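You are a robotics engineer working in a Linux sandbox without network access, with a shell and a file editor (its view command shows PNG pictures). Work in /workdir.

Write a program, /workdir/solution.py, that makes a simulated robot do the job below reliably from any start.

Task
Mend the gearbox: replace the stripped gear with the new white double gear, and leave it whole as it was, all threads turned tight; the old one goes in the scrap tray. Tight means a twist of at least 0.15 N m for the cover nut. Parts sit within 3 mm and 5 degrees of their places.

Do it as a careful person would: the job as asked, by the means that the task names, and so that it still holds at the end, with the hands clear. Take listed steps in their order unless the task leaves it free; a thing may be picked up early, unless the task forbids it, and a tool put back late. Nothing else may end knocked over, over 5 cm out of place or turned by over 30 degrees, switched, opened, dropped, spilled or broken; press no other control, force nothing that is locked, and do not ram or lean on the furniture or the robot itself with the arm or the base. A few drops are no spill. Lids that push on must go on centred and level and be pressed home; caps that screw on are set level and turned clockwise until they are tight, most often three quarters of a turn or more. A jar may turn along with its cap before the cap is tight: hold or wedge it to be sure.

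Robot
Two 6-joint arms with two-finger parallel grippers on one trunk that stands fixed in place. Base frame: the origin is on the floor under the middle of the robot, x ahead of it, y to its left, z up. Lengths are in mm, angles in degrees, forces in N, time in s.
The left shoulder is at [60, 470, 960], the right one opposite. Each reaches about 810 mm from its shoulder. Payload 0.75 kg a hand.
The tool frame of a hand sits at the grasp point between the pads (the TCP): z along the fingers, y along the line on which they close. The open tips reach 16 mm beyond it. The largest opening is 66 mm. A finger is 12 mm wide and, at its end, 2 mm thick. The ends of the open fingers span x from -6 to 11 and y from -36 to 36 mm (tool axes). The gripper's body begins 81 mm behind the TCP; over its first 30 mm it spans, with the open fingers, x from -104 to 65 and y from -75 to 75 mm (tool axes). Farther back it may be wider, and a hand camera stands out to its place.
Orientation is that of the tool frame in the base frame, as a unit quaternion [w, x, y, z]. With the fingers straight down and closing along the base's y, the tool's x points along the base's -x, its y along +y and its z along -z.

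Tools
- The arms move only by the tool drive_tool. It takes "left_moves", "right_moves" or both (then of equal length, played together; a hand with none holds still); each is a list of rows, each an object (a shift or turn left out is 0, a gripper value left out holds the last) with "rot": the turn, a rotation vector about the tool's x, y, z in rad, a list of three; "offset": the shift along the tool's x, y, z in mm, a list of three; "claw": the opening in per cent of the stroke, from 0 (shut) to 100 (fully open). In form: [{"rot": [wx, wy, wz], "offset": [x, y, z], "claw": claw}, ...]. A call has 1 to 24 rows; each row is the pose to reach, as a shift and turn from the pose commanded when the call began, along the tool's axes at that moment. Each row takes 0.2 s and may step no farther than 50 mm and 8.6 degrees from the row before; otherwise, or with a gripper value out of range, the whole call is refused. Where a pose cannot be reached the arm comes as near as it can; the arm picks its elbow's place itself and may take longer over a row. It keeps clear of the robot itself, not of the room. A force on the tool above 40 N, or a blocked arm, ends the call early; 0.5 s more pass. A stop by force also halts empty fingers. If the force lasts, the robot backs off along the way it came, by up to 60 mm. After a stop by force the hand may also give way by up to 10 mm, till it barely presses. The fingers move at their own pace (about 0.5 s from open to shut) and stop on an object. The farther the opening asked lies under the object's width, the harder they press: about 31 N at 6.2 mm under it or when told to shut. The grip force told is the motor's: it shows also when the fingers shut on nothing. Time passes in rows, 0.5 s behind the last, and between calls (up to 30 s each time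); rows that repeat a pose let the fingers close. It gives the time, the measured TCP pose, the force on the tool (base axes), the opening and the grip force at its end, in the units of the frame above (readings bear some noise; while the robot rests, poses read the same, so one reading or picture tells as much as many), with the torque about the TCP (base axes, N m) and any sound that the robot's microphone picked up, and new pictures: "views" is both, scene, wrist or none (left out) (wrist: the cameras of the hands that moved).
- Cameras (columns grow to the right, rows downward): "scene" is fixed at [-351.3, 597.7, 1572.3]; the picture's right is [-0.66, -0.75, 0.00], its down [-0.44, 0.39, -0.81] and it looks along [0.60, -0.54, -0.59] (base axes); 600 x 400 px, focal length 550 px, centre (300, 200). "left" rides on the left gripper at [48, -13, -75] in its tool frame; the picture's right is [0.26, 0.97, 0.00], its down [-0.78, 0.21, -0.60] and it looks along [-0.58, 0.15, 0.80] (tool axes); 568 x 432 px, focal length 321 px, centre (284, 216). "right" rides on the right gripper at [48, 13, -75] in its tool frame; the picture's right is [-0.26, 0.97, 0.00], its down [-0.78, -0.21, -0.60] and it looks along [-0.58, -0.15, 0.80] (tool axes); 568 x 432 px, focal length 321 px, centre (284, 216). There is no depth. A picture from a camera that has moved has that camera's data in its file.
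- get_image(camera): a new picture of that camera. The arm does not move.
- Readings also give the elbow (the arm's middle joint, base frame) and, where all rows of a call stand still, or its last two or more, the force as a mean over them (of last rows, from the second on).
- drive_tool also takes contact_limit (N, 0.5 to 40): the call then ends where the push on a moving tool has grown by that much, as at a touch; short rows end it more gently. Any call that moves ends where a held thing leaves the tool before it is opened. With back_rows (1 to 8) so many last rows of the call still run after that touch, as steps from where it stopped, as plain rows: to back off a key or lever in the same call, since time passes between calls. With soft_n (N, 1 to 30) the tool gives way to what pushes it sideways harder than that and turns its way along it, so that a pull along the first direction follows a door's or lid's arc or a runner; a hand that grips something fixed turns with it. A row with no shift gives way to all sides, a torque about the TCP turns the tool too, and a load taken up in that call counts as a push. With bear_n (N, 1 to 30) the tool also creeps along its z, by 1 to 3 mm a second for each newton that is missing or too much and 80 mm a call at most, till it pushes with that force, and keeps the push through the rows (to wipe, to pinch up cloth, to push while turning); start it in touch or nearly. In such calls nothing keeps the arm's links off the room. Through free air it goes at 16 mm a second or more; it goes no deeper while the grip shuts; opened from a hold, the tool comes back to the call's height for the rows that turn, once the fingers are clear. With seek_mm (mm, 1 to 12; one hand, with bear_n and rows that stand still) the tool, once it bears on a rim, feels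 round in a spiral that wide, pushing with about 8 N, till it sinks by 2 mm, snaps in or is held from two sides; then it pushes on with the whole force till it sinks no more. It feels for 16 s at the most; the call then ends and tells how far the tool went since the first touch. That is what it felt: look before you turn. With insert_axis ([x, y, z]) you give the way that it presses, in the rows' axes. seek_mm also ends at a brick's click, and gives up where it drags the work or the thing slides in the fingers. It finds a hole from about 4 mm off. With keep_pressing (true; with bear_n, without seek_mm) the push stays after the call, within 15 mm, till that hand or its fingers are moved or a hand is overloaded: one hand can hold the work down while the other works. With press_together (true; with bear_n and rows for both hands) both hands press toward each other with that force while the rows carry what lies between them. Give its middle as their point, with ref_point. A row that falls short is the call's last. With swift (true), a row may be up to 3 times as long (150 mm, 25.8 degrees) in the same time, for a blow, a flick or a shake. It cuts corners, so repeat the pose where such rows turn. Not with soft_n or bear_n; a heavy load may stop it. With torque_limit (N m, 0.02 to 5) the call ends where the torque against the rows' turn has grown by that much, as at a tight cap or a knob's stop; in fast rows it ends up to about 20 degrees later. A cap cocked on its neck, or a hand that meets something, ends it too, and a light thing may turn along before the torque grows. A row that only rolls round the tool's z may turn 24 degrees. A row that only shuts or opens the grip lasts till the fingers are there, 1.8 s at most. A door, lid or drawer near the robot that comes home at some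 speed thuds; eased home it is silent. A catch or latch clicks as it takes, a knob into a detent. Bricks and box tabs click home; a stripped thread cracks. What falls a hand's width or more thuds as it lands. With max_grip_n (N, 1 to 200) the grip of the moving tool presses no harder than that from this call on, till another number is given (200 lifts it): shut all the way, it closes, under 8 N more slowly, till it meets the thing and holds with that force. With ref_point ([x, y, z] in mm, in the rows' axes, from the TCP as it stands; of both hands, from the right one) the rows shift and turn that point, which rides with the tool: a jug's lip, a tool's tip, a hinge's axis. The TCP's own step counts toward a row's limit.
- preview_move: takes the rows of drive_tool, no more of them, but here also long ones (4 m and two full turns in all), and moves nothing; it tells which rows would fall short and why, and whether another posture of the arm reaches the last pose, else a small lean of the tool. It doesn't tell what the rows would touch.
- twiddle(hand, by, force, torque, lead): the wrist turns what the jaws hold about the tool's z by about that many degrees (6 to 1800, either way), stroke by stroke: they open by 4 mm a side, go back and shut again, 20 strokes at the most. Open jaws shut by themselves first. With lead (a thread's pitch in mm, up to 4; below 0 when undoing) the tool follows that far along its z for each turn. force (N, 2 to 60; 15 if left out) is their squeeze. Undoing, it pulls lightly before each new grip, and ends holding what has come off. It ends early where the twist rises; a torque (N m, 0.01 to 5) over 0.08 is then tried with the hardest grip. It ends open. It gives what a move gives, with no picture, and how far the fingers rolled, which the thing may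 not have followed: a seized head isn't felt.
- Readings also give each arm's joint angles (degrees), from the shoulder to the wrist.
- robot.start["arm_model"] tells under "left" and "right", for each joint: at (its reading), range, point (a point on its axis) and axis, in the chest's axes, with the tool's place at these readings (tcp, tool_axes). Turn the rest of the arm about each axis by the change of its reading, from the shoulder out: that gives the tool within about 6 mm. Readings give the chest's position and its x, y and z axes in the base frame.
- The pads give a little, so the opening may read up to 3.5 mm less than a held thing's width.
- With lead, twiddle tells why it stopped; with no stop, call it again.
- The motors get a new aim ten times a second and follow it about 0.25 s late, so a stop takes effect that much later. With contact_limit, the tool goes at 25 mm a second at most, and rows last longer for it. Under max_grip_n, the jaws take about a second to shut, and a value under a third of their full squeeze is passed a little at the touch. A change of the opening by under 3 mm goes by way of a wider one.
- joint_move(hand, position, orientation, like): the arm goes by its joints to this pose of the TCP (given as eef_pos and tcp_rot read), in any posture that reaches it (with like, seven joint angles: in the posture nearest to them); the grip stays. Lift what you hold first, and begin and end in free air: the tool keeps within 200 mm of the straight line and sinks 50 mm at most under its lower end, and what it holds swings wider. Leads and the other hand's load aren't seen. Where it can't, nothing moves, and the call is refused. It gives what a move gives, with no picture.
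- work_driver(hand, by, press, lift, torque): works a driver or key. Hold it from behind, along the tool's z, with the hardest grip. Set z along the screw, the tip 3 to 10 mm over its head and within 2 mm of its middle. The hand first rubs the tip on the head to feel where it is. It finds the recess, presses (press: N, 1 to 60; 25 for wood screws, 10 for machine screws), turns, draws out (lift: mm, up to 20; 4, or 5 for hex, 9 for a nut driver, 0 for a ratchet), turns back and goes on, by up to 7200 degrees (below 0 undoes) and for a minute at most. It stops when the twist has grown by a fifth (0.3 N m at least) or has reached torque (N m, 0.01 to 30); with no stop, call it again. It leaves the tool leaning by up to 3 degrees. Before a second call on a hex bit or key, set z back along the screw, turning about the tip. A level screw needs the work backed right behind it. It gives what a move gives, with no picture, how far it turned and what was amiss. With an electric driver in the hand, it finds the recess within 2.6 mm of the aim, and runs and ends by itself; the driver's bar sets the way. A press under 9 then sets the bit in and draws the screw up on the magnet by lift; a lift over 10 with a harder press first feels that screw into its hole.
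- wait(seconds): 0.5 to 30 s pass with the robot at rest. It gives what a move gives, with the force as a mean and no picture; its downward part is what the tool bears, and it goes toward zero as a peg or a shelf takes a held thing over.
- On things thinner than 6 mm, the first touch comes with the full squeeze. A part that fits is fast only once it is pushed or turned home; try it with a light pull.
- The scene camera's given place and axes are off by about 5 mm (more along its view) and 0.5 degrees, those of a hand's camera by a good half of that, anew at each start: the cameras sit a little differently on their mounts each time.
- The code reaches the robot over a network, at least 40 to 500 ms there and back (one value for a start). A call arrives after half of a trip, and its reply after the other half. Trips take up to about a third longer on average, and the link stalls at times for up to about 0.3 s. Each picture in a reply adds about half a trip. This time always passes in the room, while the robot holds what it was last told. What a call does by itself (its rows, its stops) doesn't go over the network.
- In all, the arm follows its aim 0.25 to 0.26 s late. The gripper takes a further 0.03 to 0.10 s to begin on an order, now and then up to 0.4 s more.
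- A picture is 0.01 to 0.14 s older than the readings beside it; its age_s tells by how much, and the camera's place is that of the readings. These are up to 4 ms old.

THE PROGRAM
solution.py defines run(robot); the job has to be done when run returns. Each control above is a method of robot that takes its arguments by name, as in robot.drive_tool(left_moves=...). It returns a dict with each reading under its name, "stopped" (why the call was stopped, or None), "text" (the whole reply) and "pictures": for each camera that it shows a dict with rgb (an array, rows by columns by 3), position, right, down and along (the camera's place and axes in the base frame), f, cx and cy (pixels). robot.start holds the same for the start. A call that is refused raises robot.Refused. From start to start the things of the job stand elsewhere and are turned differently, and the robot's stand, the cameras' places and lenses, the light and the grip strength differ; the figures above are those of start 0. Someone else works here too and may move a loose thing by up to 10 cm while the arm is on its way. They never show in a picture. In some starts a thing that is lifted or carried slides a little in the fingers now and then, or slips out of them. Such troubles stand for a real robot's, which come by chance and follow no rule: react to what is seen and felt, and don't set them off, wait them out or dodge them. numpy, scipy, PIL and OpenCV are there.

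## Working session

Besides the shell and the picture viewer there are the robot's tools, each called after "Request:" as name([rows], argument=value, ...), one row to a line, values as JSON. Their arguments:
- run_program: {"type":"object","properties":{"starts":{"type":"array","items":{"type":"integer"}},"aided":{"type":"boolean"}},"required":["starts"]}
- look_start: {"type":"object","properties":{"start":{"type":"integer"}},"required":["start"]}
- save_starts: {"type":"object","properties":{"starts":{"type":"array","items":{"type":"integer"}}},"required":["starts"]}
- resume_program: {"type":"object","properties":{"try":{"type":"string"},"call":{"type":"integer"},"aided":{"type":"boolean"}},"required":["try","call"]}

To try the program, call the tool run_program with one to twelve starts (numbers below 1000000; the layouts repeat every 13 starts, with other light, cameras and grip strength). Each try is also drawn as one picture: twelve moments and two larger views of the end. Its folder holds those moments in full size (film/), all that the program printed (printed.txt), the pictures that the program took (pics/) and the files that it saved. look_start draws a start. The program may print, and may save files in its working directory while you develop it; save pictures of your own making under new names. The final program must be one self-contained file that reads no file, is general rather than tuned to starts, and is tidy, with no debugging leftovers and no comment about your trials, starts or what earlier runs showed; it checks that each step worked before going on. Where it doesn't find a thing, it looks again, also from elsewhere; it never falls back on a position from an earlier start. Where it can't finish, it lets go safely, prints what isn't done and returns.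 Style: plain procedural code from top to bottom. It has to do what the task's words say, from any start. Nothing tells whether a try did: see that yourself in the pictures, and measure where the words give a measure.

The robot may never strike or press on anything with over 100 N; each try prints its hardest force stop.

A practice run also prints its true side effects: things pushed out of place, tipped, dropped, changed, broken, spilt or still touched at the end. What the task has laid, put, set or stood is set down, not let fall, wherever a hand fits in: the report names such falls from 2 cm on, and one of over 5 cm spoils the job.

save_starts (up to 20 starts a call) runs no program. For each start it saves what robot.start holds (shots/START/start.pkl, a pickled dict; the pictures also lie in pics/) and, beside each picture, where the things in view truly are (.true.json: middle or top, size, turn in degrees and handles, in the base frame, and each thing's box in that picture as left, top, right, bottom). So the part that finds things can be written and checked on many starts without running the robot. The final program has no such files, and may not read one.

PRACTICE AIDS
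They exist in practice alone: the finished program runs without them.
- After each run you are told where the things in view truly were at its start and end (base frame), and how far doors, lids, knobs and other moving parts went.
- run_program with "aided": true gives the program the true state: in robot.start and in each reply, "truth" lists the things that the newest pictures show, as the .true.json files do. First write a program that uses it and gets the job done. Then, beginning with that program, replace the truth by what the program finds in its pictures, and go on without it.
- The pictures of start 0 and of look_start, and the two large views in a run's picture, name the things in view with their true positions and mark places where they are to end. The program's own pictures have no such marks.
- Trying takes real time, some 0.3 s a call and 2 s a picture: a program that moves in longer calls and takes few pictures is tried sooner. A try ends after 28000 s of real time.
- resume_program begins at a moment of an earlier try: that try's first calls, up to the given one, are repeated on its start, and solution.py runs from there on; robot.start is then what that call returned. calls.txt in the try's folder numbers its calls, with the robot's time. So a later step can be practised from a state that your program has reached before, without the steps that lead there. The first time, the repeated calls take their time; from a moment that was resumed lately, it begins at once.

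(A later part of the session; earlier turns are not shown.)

```bash
cd /workdir; cat dev/job.py
```

```text
# ---------------------------------------------------------------- taking and setting down

NUTS = ("left nut", "right nut")
THREAD = 6.0
STROKE = 330.0
ADVANCE = 0.91
TIGHT = 0.15
AJAR = 50


def seat(name, z=None):
    level = SEATS[name][1] + STATE["slack"].get(name, 0.0)
    return STATE["where"]["gearbox"] @ shift(SEATS[name][0], 0, level if z is None else z)


def entry(name):
    return SHAFT_TOP if name.endswith("gear") else STUD_TOP


def hover(name):
    return seat(name, entry(name) + 4.5)


def height(hand):
    return held_pose(hand)[2, 3] - STATE["where"]["gearbox"][2, 3]


def holder(name):
    return next((hand for hand in HANDS if STATE[hand]["holds"] == name), None)


def opening(name):
    return 100 if name == "cover" else AJAR


def grip_pose(hand, name, P, tilt, flip=0, aside=0):
    """The hand's pose for a part at P: on the hub of a gear, else low on its sides.
    aside shifts the grip along the cover (mm), or turns it round any other part (degrees)."""
    tips = {"nut": 4.5, "cover": 2.5}.get(kind(name), HEIGHTS[kind(name)] - 10)
    z = tips + 5.5 * np.cos(np.radians(tilt)) + 6 * np.sin(np.radians(tilt))
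    x, yaw = (aside, heading(P) + flip) if name == "cover" else (0, bearing(hand, P) + aside)
    return tool_pose(apply(P, [x, 0, z]), yaw, tilt, (3, 0, 10.5))


def choose_grip(name, *places, hands=HANDS):
    """The hand, and the least tilt, with which a part can be held at all of the places."""
    options = []
    for hand in hands:
        for flip in (0, 180) if name == "cover" else (0,):
            for tilt in range(0, 49, 2):
                poses = [grip_pose(hand, name, P, tilt, flip) for P in places]
                swing = max(abs(wrap(facing(T) - bearing(hand, T))) for T in poses)
                longest = max(stretch(hand, T) for T in poses)
                if longest <= REACH and swing < 150:
                    options.append((10 * tilt + 0.1 * longest + 0.2 * swing, hand, tilt, flip))
                    break
    return min(options)[1:] if options else None


def come_down(hand, name, goal, tolerance, claw=None, back=(55, 22)):
    """Approaches goal(), which follows what is seen of the named thing, and settles there.
    An empty hand comes along its fingers, a full one from straight above."""
    def short(by):
        T = shift(z=by) @ goal() if STATE[hand]["holds"] else goal() @ shift(z=-by)
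        return raised(hand, T, T[2, 3])

    make_room_for(hand)
    for _ in range(2):
        known = goal()
        travel(hand, short(back[0]), claw)
        expect(hand, name, FAR)
        if apart(known, goal()) < 10:
            break
    lower(hand, short(back[1]))
    expect(hand, name)
    lower(hand, goal())
    relax(hand)
    for _ in range(3):
        expect(hand, name)
        known = tool(hand)
        if settle(hand, goal(), *tolerance) and np.linalg.norm(known[:3, 3] - tool(hand)[:3, 3]) < 8:
            return
    raise Failed(f"the {hand} hand does not settle at the {name}")


def shut_on(hand, name):
    why = set_claw(hand, 0)
    size = {"nut": 21, "cover": 43}.get(kind(name), 17)
    if why or abs(width(hand) - size) > 2.5 + 1.5 * (name == "cover"):
        set_claw(hand, opening(name))
        lift(hand, 30)
        raise Failed(f"the fingers missed the {name}")


def take_hold(hand, name, P):
    shut_on(hand, name)
    grip = inv(tool(hand)) @ P
    grip[1, 3] = 0.0
    if name != "cover":
        grip = grip @ spin(facing(tool(hand)) - heading(P))
    STATE[hand].update(holds=name, grip=grip)


def let_go(hand, name):
    STATE[hand]["holds"] = None
    if name not in STATE["fitted"] & set(NUTS):
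        relax(hand)
    set_claw(hand, opening(name))
    lift(hand, 35)


def placing(hand, P, swing=0.0):
    """The hand's pose that has the held part at P. With a round part it faces away from the shoulder, plus swing."""
    T = P @ inv(STATE[hand]["grip"])
    if STATE[hand]["holds"] == "cover":
        return T
    return about(P[:3, 3], spin(bearing(hand, P) + swing - facing(T))[:3, :3]) @ T


def touch_down(hand, P):
    """Lowers the held part from above P until it meets something, and tells whether it then stands at P."""
    goal = shift(z=-3 - 8 / stiffness(hand)) @ placing(hand, P)
    for limit in (8, 12, 16, 20):
        stopped = follow(hand, [aim_for(hand, goal)], pace=5, contact_limit=limit)
        if not stopped or push(hand) > 5 or held_pose(hand)[2, 3] - P[2, 3] < 2.5:
            break
    return held_pose(hand)[2, 3] - P[2, 3] < 6


def park(hand, next_hand=None):
    name = STATE[hand]["holds"]
    make_room_for(hand)
    P = parking_place(hand, next_hand or hand)
    travel(hand, shift(z=35) @ placing(hand, P))
    look(hand)
    if not touch_down(hand, P):
        STATE["blocked"].append((name, P))
        lift(hand, 30)
        raise Failed(f"something lies under the {name}")
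    STATE["where"][name] = upright(held_pose(hand), TABLE)
    let_go(hand, name)
    check(hand, name)


def finger_room(hand, name, T):
    """How far the open fingers of a hand at T stay from the things beside the named part."""
    room = clearance(np.ones((len(MAP_X), len(MAP_Y)), np.uint8), name)
    spans = 0.33 * opening(name) + np.array([4, 12])
    return room_at(room, upright(T @ shift(z=12), 0), grid((0,), (*spans, *-spans))) * (stretch(hand, T) <= REACH)


def pick_up(name, hand, tilt, flip):
    def grip(aside):
        return grip_pose(hand, name, STATE["where"][name], tilt, flip, aside)

    margin = 3.0 * (name == "cover")
    choices = (0, -20, 20, -40, 40) if name == "cover" else (0, -30, 30, -60, 60, -90, 90)
    roomiest = max(choices, key=lambda aside: min(12, finger_room(hand, name, grip(aside))))
    come_down(hand, name, lambda: shift(z=margin) @ grip(roomiest),
              (2.0, 2.2), opening(name))
    if margin:
        sink(hand, margin + 3)
    take_hold(hand, name, STATE["where"][name])
    del STATE["where"][name]
    lift(hand, 30)
    look(hand)


def fetch(name, target):
    """Gets a part into a hand that can take it to target(), setting it down nearer on the way if need be."""
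    for _ in range(4):
        hand = holder(name)
        if hand and stretch(hand, placing(hand, target())) < REACH + 8:
            return hand
        nearest = min(HANDS, key=lambda h: stretch(h, grip_pose(h, name, target(), 0)))
        if hand:
            park(hand, nearest)
        if kind(name) == "nut":
            bring_within_reach()
        grip = choose_grip(name, STATE["where"][name], target())
        if not grip or grip[1] > (0 if kind(name) == "nut" else 48):
            grip = choose_grip(name, STATE["where"][name], hands=[nearest]) or choose_grip(name, STATE["where"][name])
        if not grip:
            break
        pick_up(name, *grip)
    raise Failed(f"the {name} lies out of reach")


def parking_place(hand, next_hand):
    """A clear place on the table for the held part, not far off and well within reach of the next hand.
    The nuts leave the widest spaces to the larger parts."""
    name, here = STATE[hand]["holds"], tool(hand)
    wood = bare_wood()
    room = clearance(wood & table_top(wood), name)
    outline = np.vstack([footprint(name), grid((0,), (-45, 45) if name == "cover" else (-22, 22))])
    to_box, offset, places = inv(STATE["where"]["gearbox"]), heading(held_pose(hand)) - facing(here), []
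    for x, y in grid(np.arange(290, 640, 10), np.arange(-560, 561, 10)):
        place = shift(x, y, TABLE)
        u, v, _ = apply(to_box, place[:3, 3])
        from_box = np.hypot(max(0, abs(u) - STUD_X), v)
        if from_box < 85 or room_at(room, place, grid((0,), (0,))) < 18 or distance(hand, place) < 260:
            continue
        merit = 0.4 * min(from_box, 120) - 0.12 * apart(place, here) - 0.25 * max(0, distance(next_hand, place) - 470)
        for swing in range(-80, 81, 20) if name == "cover" else (0,):
            P = place @ spin(bearing(hand, place) + swing + offset)
            gap = room_at(room, P, outline)
            if gap >= 4:
                waste = 0.8 * gap * (kind(name) == "nut")
                places.append((merit + 20 * np.log(min(gap, 40)) - waste - 0.03 * abs(swing), P))
    for _, P in sorted(places, key=lambda item: -item[0]):
        if stretch(hand, placing(hand, P)) < REACH - 15:
            return P
    raise Failed(f"there is no room on the table for the {name}")


# ---------------------------------------------------------------- sliding the gearbox

def stud_stretch(hand, box, name):
    return stretch(hand, grip_pose(hand, name, box @ shift(SEATS[name][0], 0, STUD_TOP + 4.5), 0))


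def studs_stretch(box):
    return max(min(stud_stretch(hand, box, name) for hand in HANDS) for name in NUTS)


def nearer_place():
    """The closest clear place for the gearbox at which an upright hand reaches each stud."""
    box = STATE["where"]["gearbox"]
    room = clearance(table_top(bare_wood()), "gearbox")
    shifts = [(x, y, a) for x in range(-120, 21, 5) for y in range(-80, 81, 5) for a in range(-18, 19, 6)]
    for x, y, a in sorted(shifts, key=lambda s: np.hypot(s[0], s[1]) + 0.8 * abs(s[2])):
        P = shift(x, y) @ box @ spin(a)
        if room_at(room, P, footprint("gearbox")) > 12 and studs_stretch(P) < REACH - 10:
            return P
    raise Failed("there is no room to draw the gearbox nearer")


def slide_gearbox(destination):
    """Takes the gearbox by its cover and slides it over the table to destination()."""
    grip = choose_grip("cover", seat("cover"), destination() @ shift(z=SEATS["cover"][1]))
    if not grip:
        raise Failed("the gearbox is out of reach")
    hand, tilt, flip = grip
    come_down(hand, "gearbox", lambda: grip_pose(hand, "cover", seat("cover"), tilt, flip), (3, 2.2), 100)
    box, goal = STATE["where"]["gearbox"], destination()
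    shut_on(hand, "cover")
    in_hand = inv(upright(tool(hand), 0)) @ box
    for share in (1, 0.7, 0.7):
        rest = share * unstep(inv(box) @ upright(goal, box[2, 3]))
        follow(hand, [box @ step(rest) @ inv(box) @ STATE[hand]["aim"]], pace=5, turn_pace=2)
        box = STATE["where"]["gearbox"] = upright(tool(hand), 0) @ in_hand
        if apart(box, goal) < 6:
            break
    follow(hand, [aim_for(hand, shift(z=-2) @ tool(hand))])
    let_go(hand, "cover")
    check(hand, "gearbox")


def bring_within_reach():
    if studs_stretch(STATE["where"]["gearbox"]) > REACH:
        slide_gearbox(nearer_place)


def slide_back():
    for _ in range(3):
        off = inv(STATE["home"]) @ STATE["where"]["gearbox"]
        if apart(off, shift()) < 25 and abs(heading(off)) < 16:
            return
        slide_gearbox(lambda: STATE["home"])
    raise Failed("the gearbox does not stay in its place")


# ---------------------------------------------------------------- the cover nuts

def round_nut(hand, name, yaw, pad=0.2):
    """The pose that has the pads round a nut on its stud, and their tips clear of the cover."""
    T = tool_pose(seat(name, COVER_TOP + 6.5 + 0.6 * STATE["slack"][name])[:3, 3], yaw, 0, (pad, 0, 16))
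    if stretch(hand, T) > REACH + 10:
        raise Failed(f"the {name} is too far away")
    return T


def go_to_nut(name):
    bring_within_reach()
    hand = min(HANDS, key=lambda h: stud_stretch(h, STATE["where"]["gearbox"], name))
    way = bearing(hand, seat(name))
    yaw = way + wrap(heading(seat(name)) - way, 180)
    come_down(hand, "gearbox", lambda: round_nut(hand, name, yaw), (3, 2.2), AJAR)
    return hand


def new_grip(hand, name, at_roll, pad=0.2):
    """Opens, rolls back, centres the fingers on the nut as it is then seen and shuts them again."""
    send(hand, [(STILL, AJAR)] + rolling(at_roll - roll(hand), AJAR))
    view = look(hand)
    sight(hand, "gearbox", view=view)
    known = seat(name)
    T, share = best(fit_thing(view, name, known, (doubt, 0.8, 0.15, 0)) for doubt in (2.5, 6))
    if share > 0.55:
        STATE["where"]["gearbox"] = shift(*(T - known)[:2, 3]) @ STATE["where"]["gearbox"]
    elif STATE["slack"][name] > THREAD - 2:
        STATE["fitted"].remove(name)
        STATE[hand]["lost"] = (name, upright(known, TABLE))
    if share <= 0.55 or not settle(hand, round_nut(hand, name, facing(tool(hand)), pad), 1.1, 2.5):
        leave_nut(hand)
        raise Failed(f"the fingers are not round the {name}")
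    shut_on(hand, name)


def leave_nut(hand):
    relax(hand)
    send(hand, [(STILL, AJAR)] + rolling(-roll(hand), AJAR))
    lift(hand, 35)
    check(hand, "gearbox")


def unscrew(hand, name):
    """Turns a nut a little past the end of its thread and keeps hold of it."""
    for _ in range(int(np.ceil((THREAD + 0.3 - STATE["slack"][name]) / ADVANCE))):
        new_grip(hand, name, STROKE / 2)
        if not STATE["slack"][name]:
            press(hand, 10)
            send(hand, rolling(-40, pace=6))
            relax(hand)
        send(hand, rolling(-STROKE / 2 - roll(hand)))
        STATE["slack"][name] = min(THREAD, STATE["slack"][name] + ADVANCE)


def tighten(name):
    hand = go_to_nut(name)
    for _ in range(12):
        new_grip(hand, name, -STROKE / 2)
        why = send(hand, rolling(STROKE, pace=23.9 if STATE["slack"][name] > 2 else 13.8), torque_limit=0.1)
        STATE["slack"][name] = max(0.0, STATE["slack"][name] - ADVANCE * (roll(hand) / STROKE + 0.5))
        if why and pull_tight(hand, name):
            break
    else:
        leave_nut(hand)
        raise Failed(f"the {name} does not come tight")
    leave_nut(hand)
    if STATE["slack"][name] > 2.5:
        remove(name)
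        raise Failed(f"the {name} jammed before it was down")
    STATE["slack"][name] = 0.0


def pull_tight(hand, name):
    """Turns a nut slowly till it takes the full twist, and then somewhat farther. Tells whether it came to that.
    Up to the full twist the hand presses down, so that the gearbox stays put."""
    for _ in range(3):
        new_grip(hand, name, min(roll(hand), 80), 3.2)
        press(hand, 8)
        if not send(hand, rolling(60, pace=3), torque_limit=TIGHT):
            return False
        send(hand, rolling(18, pace=3))
        if twist(hand) > TIGHT + 0.06:
            break
    return True


# ---------------------------------------------------------------- taking off and putting on

def take_off(name, onward=None):
    """Lifts a part off the gearbox, in a grip that also suits the place where it goes next."""
    if kind(name) == "nut":
        hand = go_to_nut(name)
        unscrew(hand, name)
    else:
        grip = choose_grip(name, seat(name), *([] if onward is None else [onward])) or choose_grip(name, seat(name))
        if not grip:
            raise Failed(f"the {name} is out of reach")
        hand, tilt, flip = grip
        come_down(hand, "gearbox", lambda: grip_pose(hand, name, seat(name), tilt, flip), (1.8, 2.2), opening(name))
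    take_hold(hand, name, seat(name))
    start = tool(hand)
    STATE["fitted"].remove(name)
    if kind(name) != "nut":
        STATE["slack"].pop(name, None)
    lift(hand, entry(name) - height(hand) + 12)
    if kind(name) == "nut":
        send(hand, rolling(-roll(hand)))
        start = start @ spin(facing(start) - facing(tool(hand)))
    view = look(hand)
    box, share = fit_thing(view, "gearbox", STATE["where"]["gearbox"], LOOSE)
    if share > 0.55 and (inv(box) @ held_pose(hand))[2, 3] < entry(name):
        follow(hand, [aim_for(hand, start)], pace=5)
        STATE["fitted"].add(name)
        if kind(name) == "nut":
            STATE["slack"][name] = THREAD - 1.5 * ADVANCE
        let_go(hand, name)
        raise Failed(f"the {name} has not come free")
    check(hand, "gearbox", view)
    return hand


def twisted(hand, angle):
    """The aim, turned about the held part's own axis."""
    aim = STATE[hand]["aim"]
    return about(held_pose(hand)[:3, 3] - tool(hand)[:3, 3] + aim[:3, 3], spin(angle)[:3, :3]) @ aim


def press_on(hand, turns=(0,), rest=2, **options):
    """Bears down on the held part while turning it to each of the angles."""
    down = -STATE[hand]["aim"][2, :3]
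    follow(hand, [twisted(hand, angle) for angle in turns], rest=rest, bear_n=5, insert_axis=down.tolist(), **options)


def centre_again(hand, name, point, angle=0):
    """Takes the load off a part that sticks, brings that point of the tool over its pin and turns it on a little."""
    follow(hand, [eased(hand, 0.9 * play(hand))])
    nudge(hand, seat(name)[:3, 3] - apply(tool(hand), point), 0)
    follow(hand, [twisted(hand, angle)])
    follow(hand, [eased(hand, 0)])


def work_home(hand, name):
    """Presses the held part down its pins, feeling for their tips and for the gaps between teeth."""
    home, before = SEATS[name][1], np.inf
    pinch = apply(STATE[hand]["grip"], [0, 0, HEIGHTS[name] - 5])
    follow(hand, [eased(hand, 0)])
    press_on(hand, rest=int((entry(name) - home) / 3) + 5)
    for tries in range(9):
        sight(hand, "gearbox")
        level, miss = height(hand), apart(held_pose(hand), seat(name))
        if miss > 6 or level < home + 2.2 or tries == 8:
            return miss <= 6 and level < home + 2.2
        if level > entry(name) - 3:
            if miss > 1.5:
                centre_again(hand, name, STATE[hand]["grip"][:3, 3])
            press_on(hand, seek_mm=4)
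        elif name == "cover":
            press_on(hand, (1.5, -1.5, 0), turn_pace=0.5)
        else:
            if level > before - 2 or slant(held_pose(hand)) > 3.5:
                centre_again(hand, name, pinch, 5)
            press_on(hand, (10, -10, 0), turn_pace=3)
        before = level


def start_thread(hand, name):
    """Sets the held nut on its stud and turns it till the thread has caught. Tells whether it stayed there."""
    def on_stud():
        sight(hand, "gearbox")
        return apart(held_pose(hand), seat(name)) < 2 and height(hand) < STUD_TOP

    follow(hand, [eased(hand, 0)])
    for _ in range(3):
        follow(hand, [shift(z=min(0, COVER_TOP + THREAD - 1 - height(hand))) @ STATE[hand]["aim"]], pace=2)
        press(hand, 3)
        if on_stud():
            follow(hand, [twisted(hand, -angle) for angle in np.arange(15, min(151, 160 - roll(hand)), 15)])
            return on_stud()
        centre_again(hand, name, STATE[hand]["grip"][:3, 3])
    return False


def best_swing(hand, name):
    """The held part hides least of the gearbox where the camera looks across it."""
    across = wrap(heading(seat(name)) + 90 - bearing(hand, seat(name)), 180)
    for swing in np.linspace(np.clip(across, -60, 60), 0, 7):
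        if stretch(hand, placing(hand, hover(name), swing)) < REACH + 2:
            break
    return swing


def put_on(name):
    hand = fetch(name, lambda: hover(name))
    swing = best_swing(hand, name)
    come_down(hand, "gearbox", lambda: placing(hand, hover(name), swing), (0.8, 2.5, 0.4 if name == "cover" else 10),
              back=(42, 18))
    if not (start_thread if kind(name) == "nut" else work_home)(hand, name):
        lift(hand, entry(name) - height(hand) + 25)
        check(hand, "gearbox")
        park(hand)
        raise Failed(f"the {name} did not go on")
    if kind(name) == "nut":
        STATE["slack"][name] = THREAD - 0.3
    STATE["fitted"].add(name)
    let_go(hand, name)
    check(hand, "gearbox")


def remove(name):
    hand = take_off(name) if name in STATE["fitted"] else holder(name)
    if hand:
        park(hand)


def scrap(name):
    def floor():
        return upright(STATE["where"]["tray"], TABLE + 4)

    if name in STATE["fitted"]:
        take_off(name, floor())
    hand = fetch(name, floor)
    visit(hand, "tray")
    hand = fetch(name, floor)
    travel(hand, shift(z=40) @ placing(hand, floor()))
    look(hand)
    if not touch_down(hand, floor()):
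        lift(hand, 30)
        raise Failed(f"the {name} does not stand in the tray")
    STATE["where"][name] = upright(held_pose(hand), TABLE + 4)
    let_go(hand, name)
    visit(hand, "tray")
    check(hand, name)
    if apart(STATE["where"][name], floor()) > 32:
        raise Failed(f"the {name} is not in the tray")


def refit(name):
    if name in STATE["fitted"] and kind(name) != "nut" and name in STATE["slack"]:
        take_off(name)
    if name not in STATE["fitted"]:
        put_on(name)
    if kind(name) == "nut":
        tighten(name)


def on_its_pin(hand, name):
    """Tells whether a part that has slipped is on the gearbox, and notes how far above its seat it rests."""
    view = view_from_above(hand, seat(name), 170)
    STATE["fitted"].add(name)
    sight(hand, "gearbox", FAR, view)
    heights = np.arange(SEATS[name][1], entry(name) + 1, 4)
    T, share = best(fit_thing(view, name, seat(name, z), (1, 1.5, 1, 1)) for z in heights)
    above = (inv(seat(name, SEATS[name][1])) @ T)[2, 3]
    if share < 0.55 or apart(T, seat(name)) > 4:
        STATE["fitted"].remove(name)
    elif kind(name) != "nut" and above > 2.5:
        STATE["slack"][name] = above
    return name in STATE["fitted"]


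def recover(hand):
    """Finds the part that has slipped out of the hand, back on the gearbox or on the table."""
    name, last = STATE[hand]["lost"]
    lift(hand, 30)
    if apart(last, seat(name)) > 30 or not on_its_pin(hand, name):
        STATE["where"][name] = last
        search(hand, name)
    STATE[hand]["lost"] = None


def attempt(action, *arguments):
    """Does a step, beginning it anew from how things then are whenever something goes wrong."""
    for tries_left in range(4, -1, -1):
        try:
            for hand in HANDS:
                if STATE[hand]["lost"]:
                    recover(hand)
            return action(*arguments)
        except Failed as trouble:
            if not tries_left:
                raise
            print("Once more:", trouble)


def withdraw(hand):
    """Sets down what the hand holds and takes the hand out of the way."""
    if STATE[hand]["holds"]:
        park(hand)
    if width(hand) < 30:
        relax(hand)
        set_claw(hand, AJAR)
    retire(hand)


def run(robot):
    STATE.update(robot=robot, reply=robot.start, where={}, views=[], blocked=[],
                 slack=dict.fromkeys(NUTS, 0.0), fitted={*NUTS, "cover", "blue gear", "stripped gear"})
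    set_up_arms(robot.start)
    steps = [(remove, name) for name in (*NUTS, "cover", "blue gear")] + [(scrap, "stripped gear")]
    steps += [(refit, name) for name in ("white gear", "blue gear", "cover", *NUTS[::-1])] + [(slide_back,)]
    try:
        survey()
        while steps:
            attempt(*steps[0])
            steps.pop(0)
    except Failed as trouble:
        print("Stopped:", trouble)
        print("Not done:", "; ".join(" ".join((action.__name__, *names)) for action, *names in steps))
    for hand in sorted(HANDS, key=lambda h: tool(h)[2, 3]):
        STATE[hand]["lost"] = None
        try:
            attempt(withdraw, hand)
        except Failed as trouble:
            print(f"The {hand} hand is not clear:", trouble)
```

```bash
cd /workdir; cat dev/motion.py; cat dev/core.py; ls runs | tail -30
```

```text
# ---------------------------------------------------------------- moving the arms
# Poses are given in a level world frame. Each arm keeps how its true pose differs from the one it reads (offset,
# lean), the pose it was last told in its own terms (aim), and how far that lies from it on the way down (lag).

HANDS = ("left", "right")
REACH = 586.0
HIGH = 915.0
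WRIST = (0.0, 0.0, -200.0)
STILL = np.zeros(6)


class Failed(Exception):
    pass


def set_up_arms(start):
    chest = frame(start["chest position"], np.array(start["chest axes"]).T)
    for hand in HANDS:
        read = read_pose(start, hand)
        view = make_view(start["pictures"][hand])
        fingers = fit(view, read, lambda eye: finger_edges(start[hand + "_width"]), (3, 3, 3, 0.1, 0.1, 0.1))[0]
        STATE[hand] = {"aim": read, "lag": STILL, "offset": np.zeros(3), "lean": np.zeros(3),
                       "holds": None, "lost": None,
                       "told mount": inv(read) @ view["pose"], "mount": inv(fingers) @ view["pose"],
                       "shoulder": apply(chest, start["arm_model"][hand]["point"][1])}


def side(hand):
    return 1 if hand == "left" else -1


def bearing(hand, P):
    out = P[:2, 3] - STATE[hand]["shoulder"][:2]
    return np.degrees(np.arctan2(out[1], out[0]))


def distance(hand, P):
    return apart(P, frame(STATE[hand]["shoulder"]))


def corrected(hand, T, way=1):
    """Takes a pose from the arm's own terms into the world's, or with way = -1 back."""
    lean = apply(spin(bearing(hand, T)), STATE[hand]["lean"])
    return frame(T[:3, 3] + way * STATE[hand]["offset"], turn(way * lean) @ T[:3, :3])


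def tool(hand):
    return corrected(hand, read_pose(STATE["reply"], hand))


def held_pose(hand):
    return tool(hand) @ STATE[hand]["grip"]


def width(hand):
    return STATE["reply"][hand + "_width"]


def push(hand):
    return STATE["reply"][hand + "_wrist_force"][2]


def twist(hand):
    return STATE["reply"][hand + "_torque"][2]


def roll(hand):
    return -side(hand) * STATE["reply"][hand + "_joint angles"][6]


def facing(T):
    """The direction in which a hand's camera looks, seen from above."""
    return np.degrees(np.arctan2(-T[0, 1], T[1, 1]))


def slant(T):
    return np.degrees(np.arccos(min(1.0, abs(T[2, 2]))))


def tool_pose(point, yaw, tilt=0.0, pad=(0, 0, 0)):
    """The pose that has the tool's point pad at the point, facing yaw, with the fingers leaning that way by tilt."""
    return frame(point) @ spin(yaw) @ frame(R=turn([0, -np.radians(tilt), 0]) @ DOWN) @ inv(frame(pad))


def stretch(hand, T):
    return np.linalg.norm(apply(corrected(hand, T, -1), WRIST) - STATE[hand]["shoulder"])


def raised(hand, T, z):
    """The pose at that height, drawn toward the shoulder as far as the arm's length demands."""
    T = shift(z=z - T[2, 3]) @ T
    back = frame(apply(spin(bearing(hand, T)), [-2, 0, 0]))
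    while stretch(hand, T) > REACH + 8:
        T = back @ T
    return T


def send(hand, rows, **options):
    """Plays rows of (step, claw) and tells why they ended early, if they did."""
    arm = STATE[hand]
    moves = [{"offset": x[:3].tolist(), "rot": x[3:].tolist(), **({} if claw is None else {"claw": claw})}
             for x, claw in rows]
    try:
        reply = STATE["reply"] = STATE["robot"].drive_tool(**{hand + "_moves": moves}, **options)
    except STATE["robot"].Refused as refusal:
        raise Failed(f"a move was refused: {refusal}")
    why = reply["stopped"] or ("out of reach" if "out of reach" in reply["text"] else None)
    read = read_pose(reply, hand)
    if why or "now the measured one" in reply["text"]:
        arm["aim"] = read
    else:
        arm["aim"] = arm["aim"] @ step(rows[-1][0])
        if "bear_n" in options:
            arm["aim"][2, 3] = read[2, 3] + arm["lag"][2] - options["bear_n"] / stiffness(hand)
    name = arm["holds"]
    if name and width(hand) < 12:
        arm.update(holds=None, lost=(name, upright(held_pose(hand), TABLE)))
        raise Failed(f"the {name} slipped out of the hand")
    return why


def follow(hand, aims, claw=None, pace=35.0, turn_pace=8.0, rest=0, **options):
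    path, a = [], STATE[hand]["aim"]
    for b in aims:
        x = unstep(inv(a) @ b)
        count = int(np.ceil(max(1, np.linalg.norm(x[:3]) / pace, np.degrees(np.linalg.norm(x[3:])) / turn_pace)))
        path += [a @ step(x * (k + 1) / count) for k in range(count)]
        a = b
    path += [a] * rest
    for k in range(0, len(path), 24):
        why = send(hand, [(unstep(inv(STATE[hand]["aim"]) @ T), claw) for T in path[k:k + 24]], **options)
        if why:
            return why
    return None


def aim_for(hand, goal):
    T, lag = corrected(hand, goal, -1), STATE[hand]["lag"]
    return frame(T[:3, 3] + lag[:3], turn(lag[3:]) @ T[:3, :3])


def descend(hand, *goals, **options):
    """Goes through the goals, the last leg leading down, and notes by how much the arm trails."""
    why = follow(hand, [aim_for(hand, goal) for goal in goals], **options)
    if why:
        raise Failed(f"the {hand} arm could not go on: {why}")
    arm, read, too_low = STATE[hand], read_pose(STATE["reply"], hand), goals[-1][2, 3] - tool(hand)[2, 3]
    if push(hand) < 6:
        arm["lag"] = np.r_[arm["aim"][:3, 3] - read[:3, 3], turn_vector(arm["aim"][:3, :3] @ read[:3, :3].T)]
    elif too_low > 0:
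        arm["lag"] = arm["lag"] + [0, 0, too_low + (push(hand) - 3) / stiffness(hand), 0, 0, 0]


def play(hand):
    """How far the aim must rise, after a way down, before the shoulder's friction lets the hand follow."""
    return 0.05 * distance(hand, tool(hand))


def stiffness(hand):
    return 1.3 * (560 / distance(hand, tool(hand))) ** 2


def trail(hand):
    return STATE[hand]["aim"][2, 3] - read_pose(STATE["reply"], hand)[2, 3]


def eased(hand, above):
    """The aim, turned about the shoulder till it is that far above where the hand would begin to sink.
    The shoulder is the softest joint, so this changes the hand's push and leaves the other joints as they are."""
    arm = STATE[hand]
    depth = trail(hand) - arm["lag"][2] - above
    axis = apply(spin(bearing(hand, arm["aim"])), [0, 1, 0])
    return about(arm["shoulder"], turn(axis * depth / distance(hand, arm["aim"]))) @ arm["aim"]


def relax(hand):
    follow(hand, [eased(hand, 0.45 * play(hand))])


def press(hand, force):
    follow(hand, [eased(hand, -force / stiffness(hand))], pace=8)


def sink(hand, depth):
    """Lets the hand down a little, or till it touches, and takes the strain off the arm."""
    level = tool(hand)[2, 3] - depth
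    for _ in range(3):
        follow(hand, [eased(hand, 0.8 * (level - tool(hand)[2, 3]))], pace=8)
        if push(hand) > 6:
            break
        STATE[hand]["lag"] = np.r_[STATE[hand]["lag"][:2], trail(hand), STATE[hand]["lag"][3:]]
        if tool(hand)[2, 3] < level + max(1.2, 0.3 * depth):
            break
    relax(hand)


def lift(hand, height):
    here, taut = tool(hand), eased(hand, play(hand))
    follow(hand, [taut, frame(raised(hand, here, here[2, 3] + height)[:3, 3] - here[:3, 3]) @ taut], pace=10)


def nudge(hand, miss, swing):
    """Shifts the fingertips a little by the wrist, which follows small commands far better than the arm does."""
    aim = STATE[hand]["aim"]
    bend = turn(np.cross(aim[:3, 2], [miss[0], miss[1], 0]) / -WRIST[2])
    follow(hand, [about(apply(aim, WRIST), bend) @ aim @ spin(-swing)])


def lower(hand, goal):
    """Comes down to a goal nearby, from farther up if need be, so that the joints' friction acts the same way."""
    room = tool(hand)[2, 3] - goal[2, 3]
    if room < 10:
        lift(hand, 22 - room)
    descend(hand, goal, pace=15)


def settle(hand, goal, across, up, round_by=10.0):
    """Brings the hand to rest within so many millimetres and degrees of the goal, and tells whether that worked."""
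    for leeway in (1, 1, 1, 1, 1.3, 1.3, 1.6, 1.6, 2, 2):
        here = tool(hand)
        miss, swing = goal[:3, 3] - here[:3, 3], wrap(facing(goal) - facing(here))
        askew = np.degrees(np.linalg.norm(np.cross(goal[:3, 2], here[:3, 2])))
        if miss[2] < -6 and push(hand) > 12:
            lift(hand, 30)
            raise Failed(f"something is in the way of the {hand} hand")
        if not -9 < miss[2] < up * leeway or np.hypot(*miss[:2]) > 6 * leeway or askew > 2 * leeway or push(hand) > 8:
            lower(hand, goal)
            relax(hand)
        elif miss[2] < -up * leeway:
            sink(hand, -miss[2])
        elif np.hypot(*miss[:2]) > across * leeway or abs(swing) > round_by * leeway:
            nudge(hand, miss, swing if abs(swing) > round_by else 0)
        else:
            return True
    return False


def travel(hand, goal, claw=None):
    """Goes up, across and down to a goal in free air."""
    here = tool(hand)
    swing = wrap(facing(goal) - bearing(hand, goal)) + roll(hand) + bearing(hand, goal) - bearing(hand, here)
    z = max(goal[2, 3] + 45, HIGH * (apart(here, goal) > 15 or abs(swing) > 140))
    way = [raised(hand, here, max(z, here[2, 3])), raised(hand, goal, z)]
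    if abs(swing) > 140:
        middle = frame((way[0][:3, 3] + way[1][:3, 3]) / 2, (spin(swing / 2) @ way[0])[:3, :3])
        way.insert(1, raised(hand, middle, z))
    descend(hand, *way, raised(hand, goal, goal[2, 3]), claw=claw)


def set_claw(hand, claw):
    return send(hand, [(STILL, claw)])


def rolling(angle, claw=None, pace=23.9):
    count = max(1, int(np.ceil(abs(angle) / pace)))
    return [(np.r_[0, 0, 0, 0, 0, np.radians(angle) * (k + 1) / count], claw) for k in range(count)]


def retire(hand):
    rest = tool_pose(STATE[hand]["shoulder"] * [1, 0.85, 1] + [210, 0, 40], 0)
    if np.linalg.norm(tool(hand)[:3, 3] - rest[:3, 3]) > 50:
        travel(hand, rest)


def make_room_for(hand):
    retire("left" if hand == "right" else "right")
import cv2
import numpy as np
from scipy.ndimage import gaussian_filter, gaussian_filter1d, map_coordinates
from scipy.spatial.transform import Rotation

TABLE = 720.0
DOWN = np.diag([-1.0, 1.0, -1.0])
STATE = {}


# ---------------------------------------------------------------- geometry

def turn(vector):
    return Rotation.from_rotvec(vector).as_matrix()


def turn_vector(R):
    return Rotation.from_matrix(R).as_rotvec()


def frame(p=(0, 0, 0), R=np.eye(3)):
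    T = np.eye(4)
    T[:3, :3], T[:3, 3] = R, p
    return T


def shift(x=0.0, y=0.0, z=0.0):
    return frame((x, y, z))


def spin(degrees):
    return frame(R=turn([0, 0, np.radians(degrees)]))


def inv(T):
    return np.linalg.inv(T)


def apply(T, points):
    return np.asarray(points, float) @ T[:3, :3].T + T[:3, 3]


def step(x):
    return frame(x[:3], turn(x[3:]))


def unstep(T):
    return np.r_[T[:3, 3], turn_vector(T[:3, :3])]


def heading(T):
    return np.degrees(np.arctan2(T[1, 0], T[0, 0]))


def wrap(degrees, period=360.0):
    return (degrees + period / 2) % period - period / 2


def apart(A, B):
    return np.hypot(*(A[:2, 3] - B[:2, 3]))


def about(point, R):
    return frame(point) @ frame(R=R) @ inv(frame(point))


def upright(T, z):
    return shift(T[0, 3], T[1, 3], z) @ spin(heading(T))


def read_pose(reply, hand):
    w, x, y, z = reply[hand + "_tcp_rot"]
    return frame(reply[hand + "_eef_pos"], Rotation.from_quat([x, y, z, w]).as_matrix())


# ---------------------------------------------------------------- pictures

def make_view(picture):
    axes = np.array([picture["right"], picture["down"], picture["along"]]).T
    rgb = np.asarray(picture["rgb"], float)
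    smooth = gaussian_filter(rgb, (0.6, 0.6, 0))
    return {"pose": frame(picture["position"], Rotation.from_matrix(axes).as_matrix()),
            "f": picture["f"], "centre": np.array([picture["cx"], picture["cy"]]) - 0.5, "rgb": smooth,
            "light": np.log(smooth.mean(2) + 25),
            "red": 2.5 * (smooth[..., 0] - smooth[..., 2]) / (smooth[..., 0] + smooth[..., 2] + 40),
            "free": np.ones(rgb.shape[:2], np.uint8), "haze": np.ones(rgb.shape[:2], np.float32)}


def project(view, points):
    c = apply(inv(view["pose"]), points)
    return c[..., :2] / np.maximum(c[..., 2:], 1.0) * view["f"] + view["centre"]


def sample(image, pixels, outside=0.0):
    return map_coordinates(image, [pixels[..., 1], pixels[..., 0]], order=1, cval=outside, output=float)


def finger_points(width, side):
    shape = np.array([[9, 0, 16], [-1.4, 0, 16], [8.3, 2.2, 16], [-1.4, 2, 16], [17, 0, -40], [-18, 0, -40],
                      [20, 25, -40], [-18, 25, -40], [20, 0, -58], [-26, 0, -58], [22, 34, -58], [-26, 34, -58.0]])
    return (shape + [0, width / 2, 0]) * [1, side, 1]


def hull_of(view, points):
    return cv2.convexHull(np.clip(project(view, points), -3000, 3000).astype(np.int32))


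def hide(view, points, margin=3):
    hull = hull_of(view, points)
    cv2.fillConvexPoly(view["free"], hull, 0)
    cv2.polylines(view["free"], [hull], True, 0, 2 * margin)


# ---------------------------------------------------------------- edge models
# An edge point is a row: place (3), direction (3; the body lies to its left seen from above), how much
# lighter and how much redder the outside is expected to be (0, 0: any contrast).

DARK, BRIGHT, GREY, RED, ANY = (1, 0), (-1, 0), (0, 1), (0, -1), (0, 0)


def edges(points, directions, look):
    points = np.asarray(points, float)
    return np.c_[points, np.broadcast_to(directions, points.shape), np.tile(look, (len(points), 1))]


def line(a, b, look, spacing=3.0):
    a, b = np.array(a, float), np.array(b, float)
    length = np.linalg.norm(b - a)
    count = max(2, int(length / spacing))
    return edges(a + np.outer((np.arange(count) + 0.5) / count, b - a), (b - a) / length, look)


def circle(x, y, z, radius, look, count=24, first=0.0, span=2 * np.pi):
    a = first + span * (np.arange(count) + 0.5) / count
    out = np.c_[np.cos(a), np.sin(a), 0 * a]
    return edges(out * radius + [x, y, z], np.cross([0, 0, 1], out), look)


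def rectangle(half_x, half_y, z, corner, look):
    x, y = half_x - corner, half_y - corner
    return np.vstack([line((half_x, -y, z), (half_x, y, z), look), line((x, half_y, z), (-x, half_y, z), look),
                      line((-half_x, y, z), (-half_x, -y, z), look), line((-x, -half_y, z), (x, -half_y, z), look)])


def cylinder(eye, x, y, radius, bottom, top, outline, rim, count=12):
    """The outline of an upright cylinder as seen from the eye, and the near rim of its top."""
    toward = np.arctan2(eye[1] - y, eye[0] - x)
    half = np.arccos(min(1.0, radius / np.hypot(eye[0] - x, eye[1] - y)))
    parts = [circle(x, y, top, radius, outline, count, toward + half, 2 * np.pi - 2 * half)]
    if half > 0.5:
        parts += [circle(x, y, top, radius, rim, count, toward - half, 2 * half),
                  circle(x, y, bottom, radius, outline, count, toward - half, 2 * half)]
        for side, (a, b) in ((1, (bottom, top)), (-1, (top, bottom))):
            u, v = x + radius * np.cos(toward + side * half), y + radius * np.sin(toward + side * half)
            parts.append(line((u, v, a), (u, v, b), outline))
    return np.vstack(parts)


def unhidden(model, eye, solids):
    """Drops the edge points that lie behind one of the upright cylinders (x, y, radius, bottom, top)."""
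    P = model[:, :3]
    keep = np.ones(len(P), bool)
    for x, y, radius, bottom, top in solids:
        for z in np.linspace(bottom, top, int((top - bottom) / 2) + 2):
            hit = P[:, :2] + (eye[:2] - P[:, :2]) * ((z - P[:, 2]) / (eye[2] - P[:, 2]))[:, None]
            keep &= (P[:, 2] > z - 0.5) | (np.hypot(hit[:, 0] - x, hit[:, 1] - y) > radius)
    return model[keep]


def edge_profiles(view, T, model, reach):
    """Edge strength across each visible edge point, and how the point moves across with the body's pose."""
    P = model[:, :3]
    at = project(view, apply(T, P))
    along = project(view, apply(T, P + 0.5 * model[:, 3:6])) - at
    length = np.linalg.norm(along, axis=1)
    seen = (sample(view["free"], at) > 0.9) & (length > 0.3 * np.median(length))
    model, P, at, along = model[seen], P[seen], at[seen], along[seen] / length[seen, None]
    across = np.c_[-along[:, 1], along[:, 0]]
    offsets = np.arange(-reach, reach + 0.01, 0.5)
    spots = at[:, None] + np.arange(-reach - 1, reach + 1.01, 0.5)[:, None] * across[:, None]
    rise = []
    for name in ("light", "red"):
        value = sum(sample(view[name], spots + k * along[:, None]) for k in (-1, 0, 1)) / 3
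        rise.append(value[:, 4:] - value[:, :-4])
    free = sample(view["free"], spots) > 0.9
    look = model[:, 6:8]
    strength = np.where(look.any(1)[:, None], look[:, :1] * rise[0] + look[:, 1:] * rise[1], np.hypot(*rise))
    strength = np.maximum(strength, 0) * (free[:, 4:] & free[:, :-4]) * sample(view["haze"], spots[:, 2:-2])
    size = [0.1] * 3 + [0.001] * 3
    slopes = [((project(view, apply(T @ step(np.eye(6)[k] * size[k]), P)) - at) * across).sum(1) / size[k]
              for k in range(6)]
    return offsets, strength, np.array(slopes).T, model


def fit(view, T, build, spread):
    """Fits an edge model to a picture. build(eye) gives the model; spread is the doubt about T in the body's axes
    (mm and degrees). Returns the pose, the share of the visible points that lie on an edge, and their number.
    The share is marked down unless the edges hold the body both lengthwise and crosswise."""
    sigma = np.r_[spread[:3], np.radians(spread[3:])]
    guess = T
    scale = view["f"] / np.linalg.norm(T[:3, 3] - view["pose"][:3, 3])
    reach = int(np.clip(2.5 * scale * max(spread[:2]) + 4, 6, 45))
    offsets, strength, slopes, model = edge_profiles(view, T, build(apply(inv(T), view["pose"][:3, 3])), reach)
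    if len(slopes) < 12:
        return T, 0.0, 0
    gain = gaussian_filter1d(strength / (strength + 0.08), 1.5, axis=1)
    gain -= gain.mean(1, keepdims=True)
    random = np.random.default_rng(0)
    tries = random.normal(size=(3000, 6)) * sigma
    for _ in range(7):
        index = np.clip(np.rint(2 * (tries @ slopes.T + reach)).astype(int), 0, len(offsets) - 1)
        score = gain[np.arange(len(slopes)), index].sum(1) - 0.5 * ((tries / sigma) ** 2).sum(1)
        kept = tries[np.argsort(-score)[:40]]
        mixed = kept[random.integers(40, size=(3, 1000))]
        tries = np.vstack([kept, mixed[0] + 0.5 * (mixed[1] - mixed[2])])
    T = T @ step(kept[0])
    for tolerance in (2.5, 1.8, 1.2, 1.0):
        offsets, strength, slopes, model = edge_profiles(view, T, build(apply(inv(T), view["pose"][:3, 3])), 5)
        if len(slopes) < 12:
            return guess, 0.0, 0
        inner = strength[:, 1:-1]
        peaks = (inner >= strength[:, :-2]) & (inner > strength[:, 2:])
        bend = np.minimum(strength[:, :-2] - 2 * inner + strength[:, 2:], -1e-9)
        places = offsets[1:-1] + 0.25 * np.clip((strength[:, :-2] - strength[:, 2:]) / bend, -2, 2)
        worth = peaks * inner ** 2 / (inner ** 2 + 0.05 ** 2)
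        x, before = np.zeros(6), unstep(inv(guess) @ T)
        for _ in range(5):
            weight = worth * np.exp(-0.5 * ((places - (slopes @ x)[:, None]) / tolerance) ** 2)
            pick = np.arange(len(slopes)), weight.argmax(1)
            weighted = slopes.T * weight[pick] / 0.8 ** 2
            x = np.linalg.solve(weighted @ slopes + np.diag(sigma ** -2.0), weighted @ places[pick] - before / sigma ** 2)
        T = T @ step(x)
    STATE["last_fit"] = (model, weight[pick], slopes)
    telling = slopes[:, :2] ** 2
    return T, min(weight[pick].mean(), *(1.4 * weight[pick] @ telling / telling.sum(0))), len(slopes)
017_start40
017_start41
017_start42
017_start43
017_start44
018_start45
018_start46
018_start47
018_start48
018_start49
018_start50
018_start51
018_start52
018_start53
018_start54
018_start55
018_start56
019_start56
020_start49
020_start51
020_start57
020_start58
020_start59
020_start60
020_start61
020_start62
020_start63
020_start64
020_start65
020_start66
```

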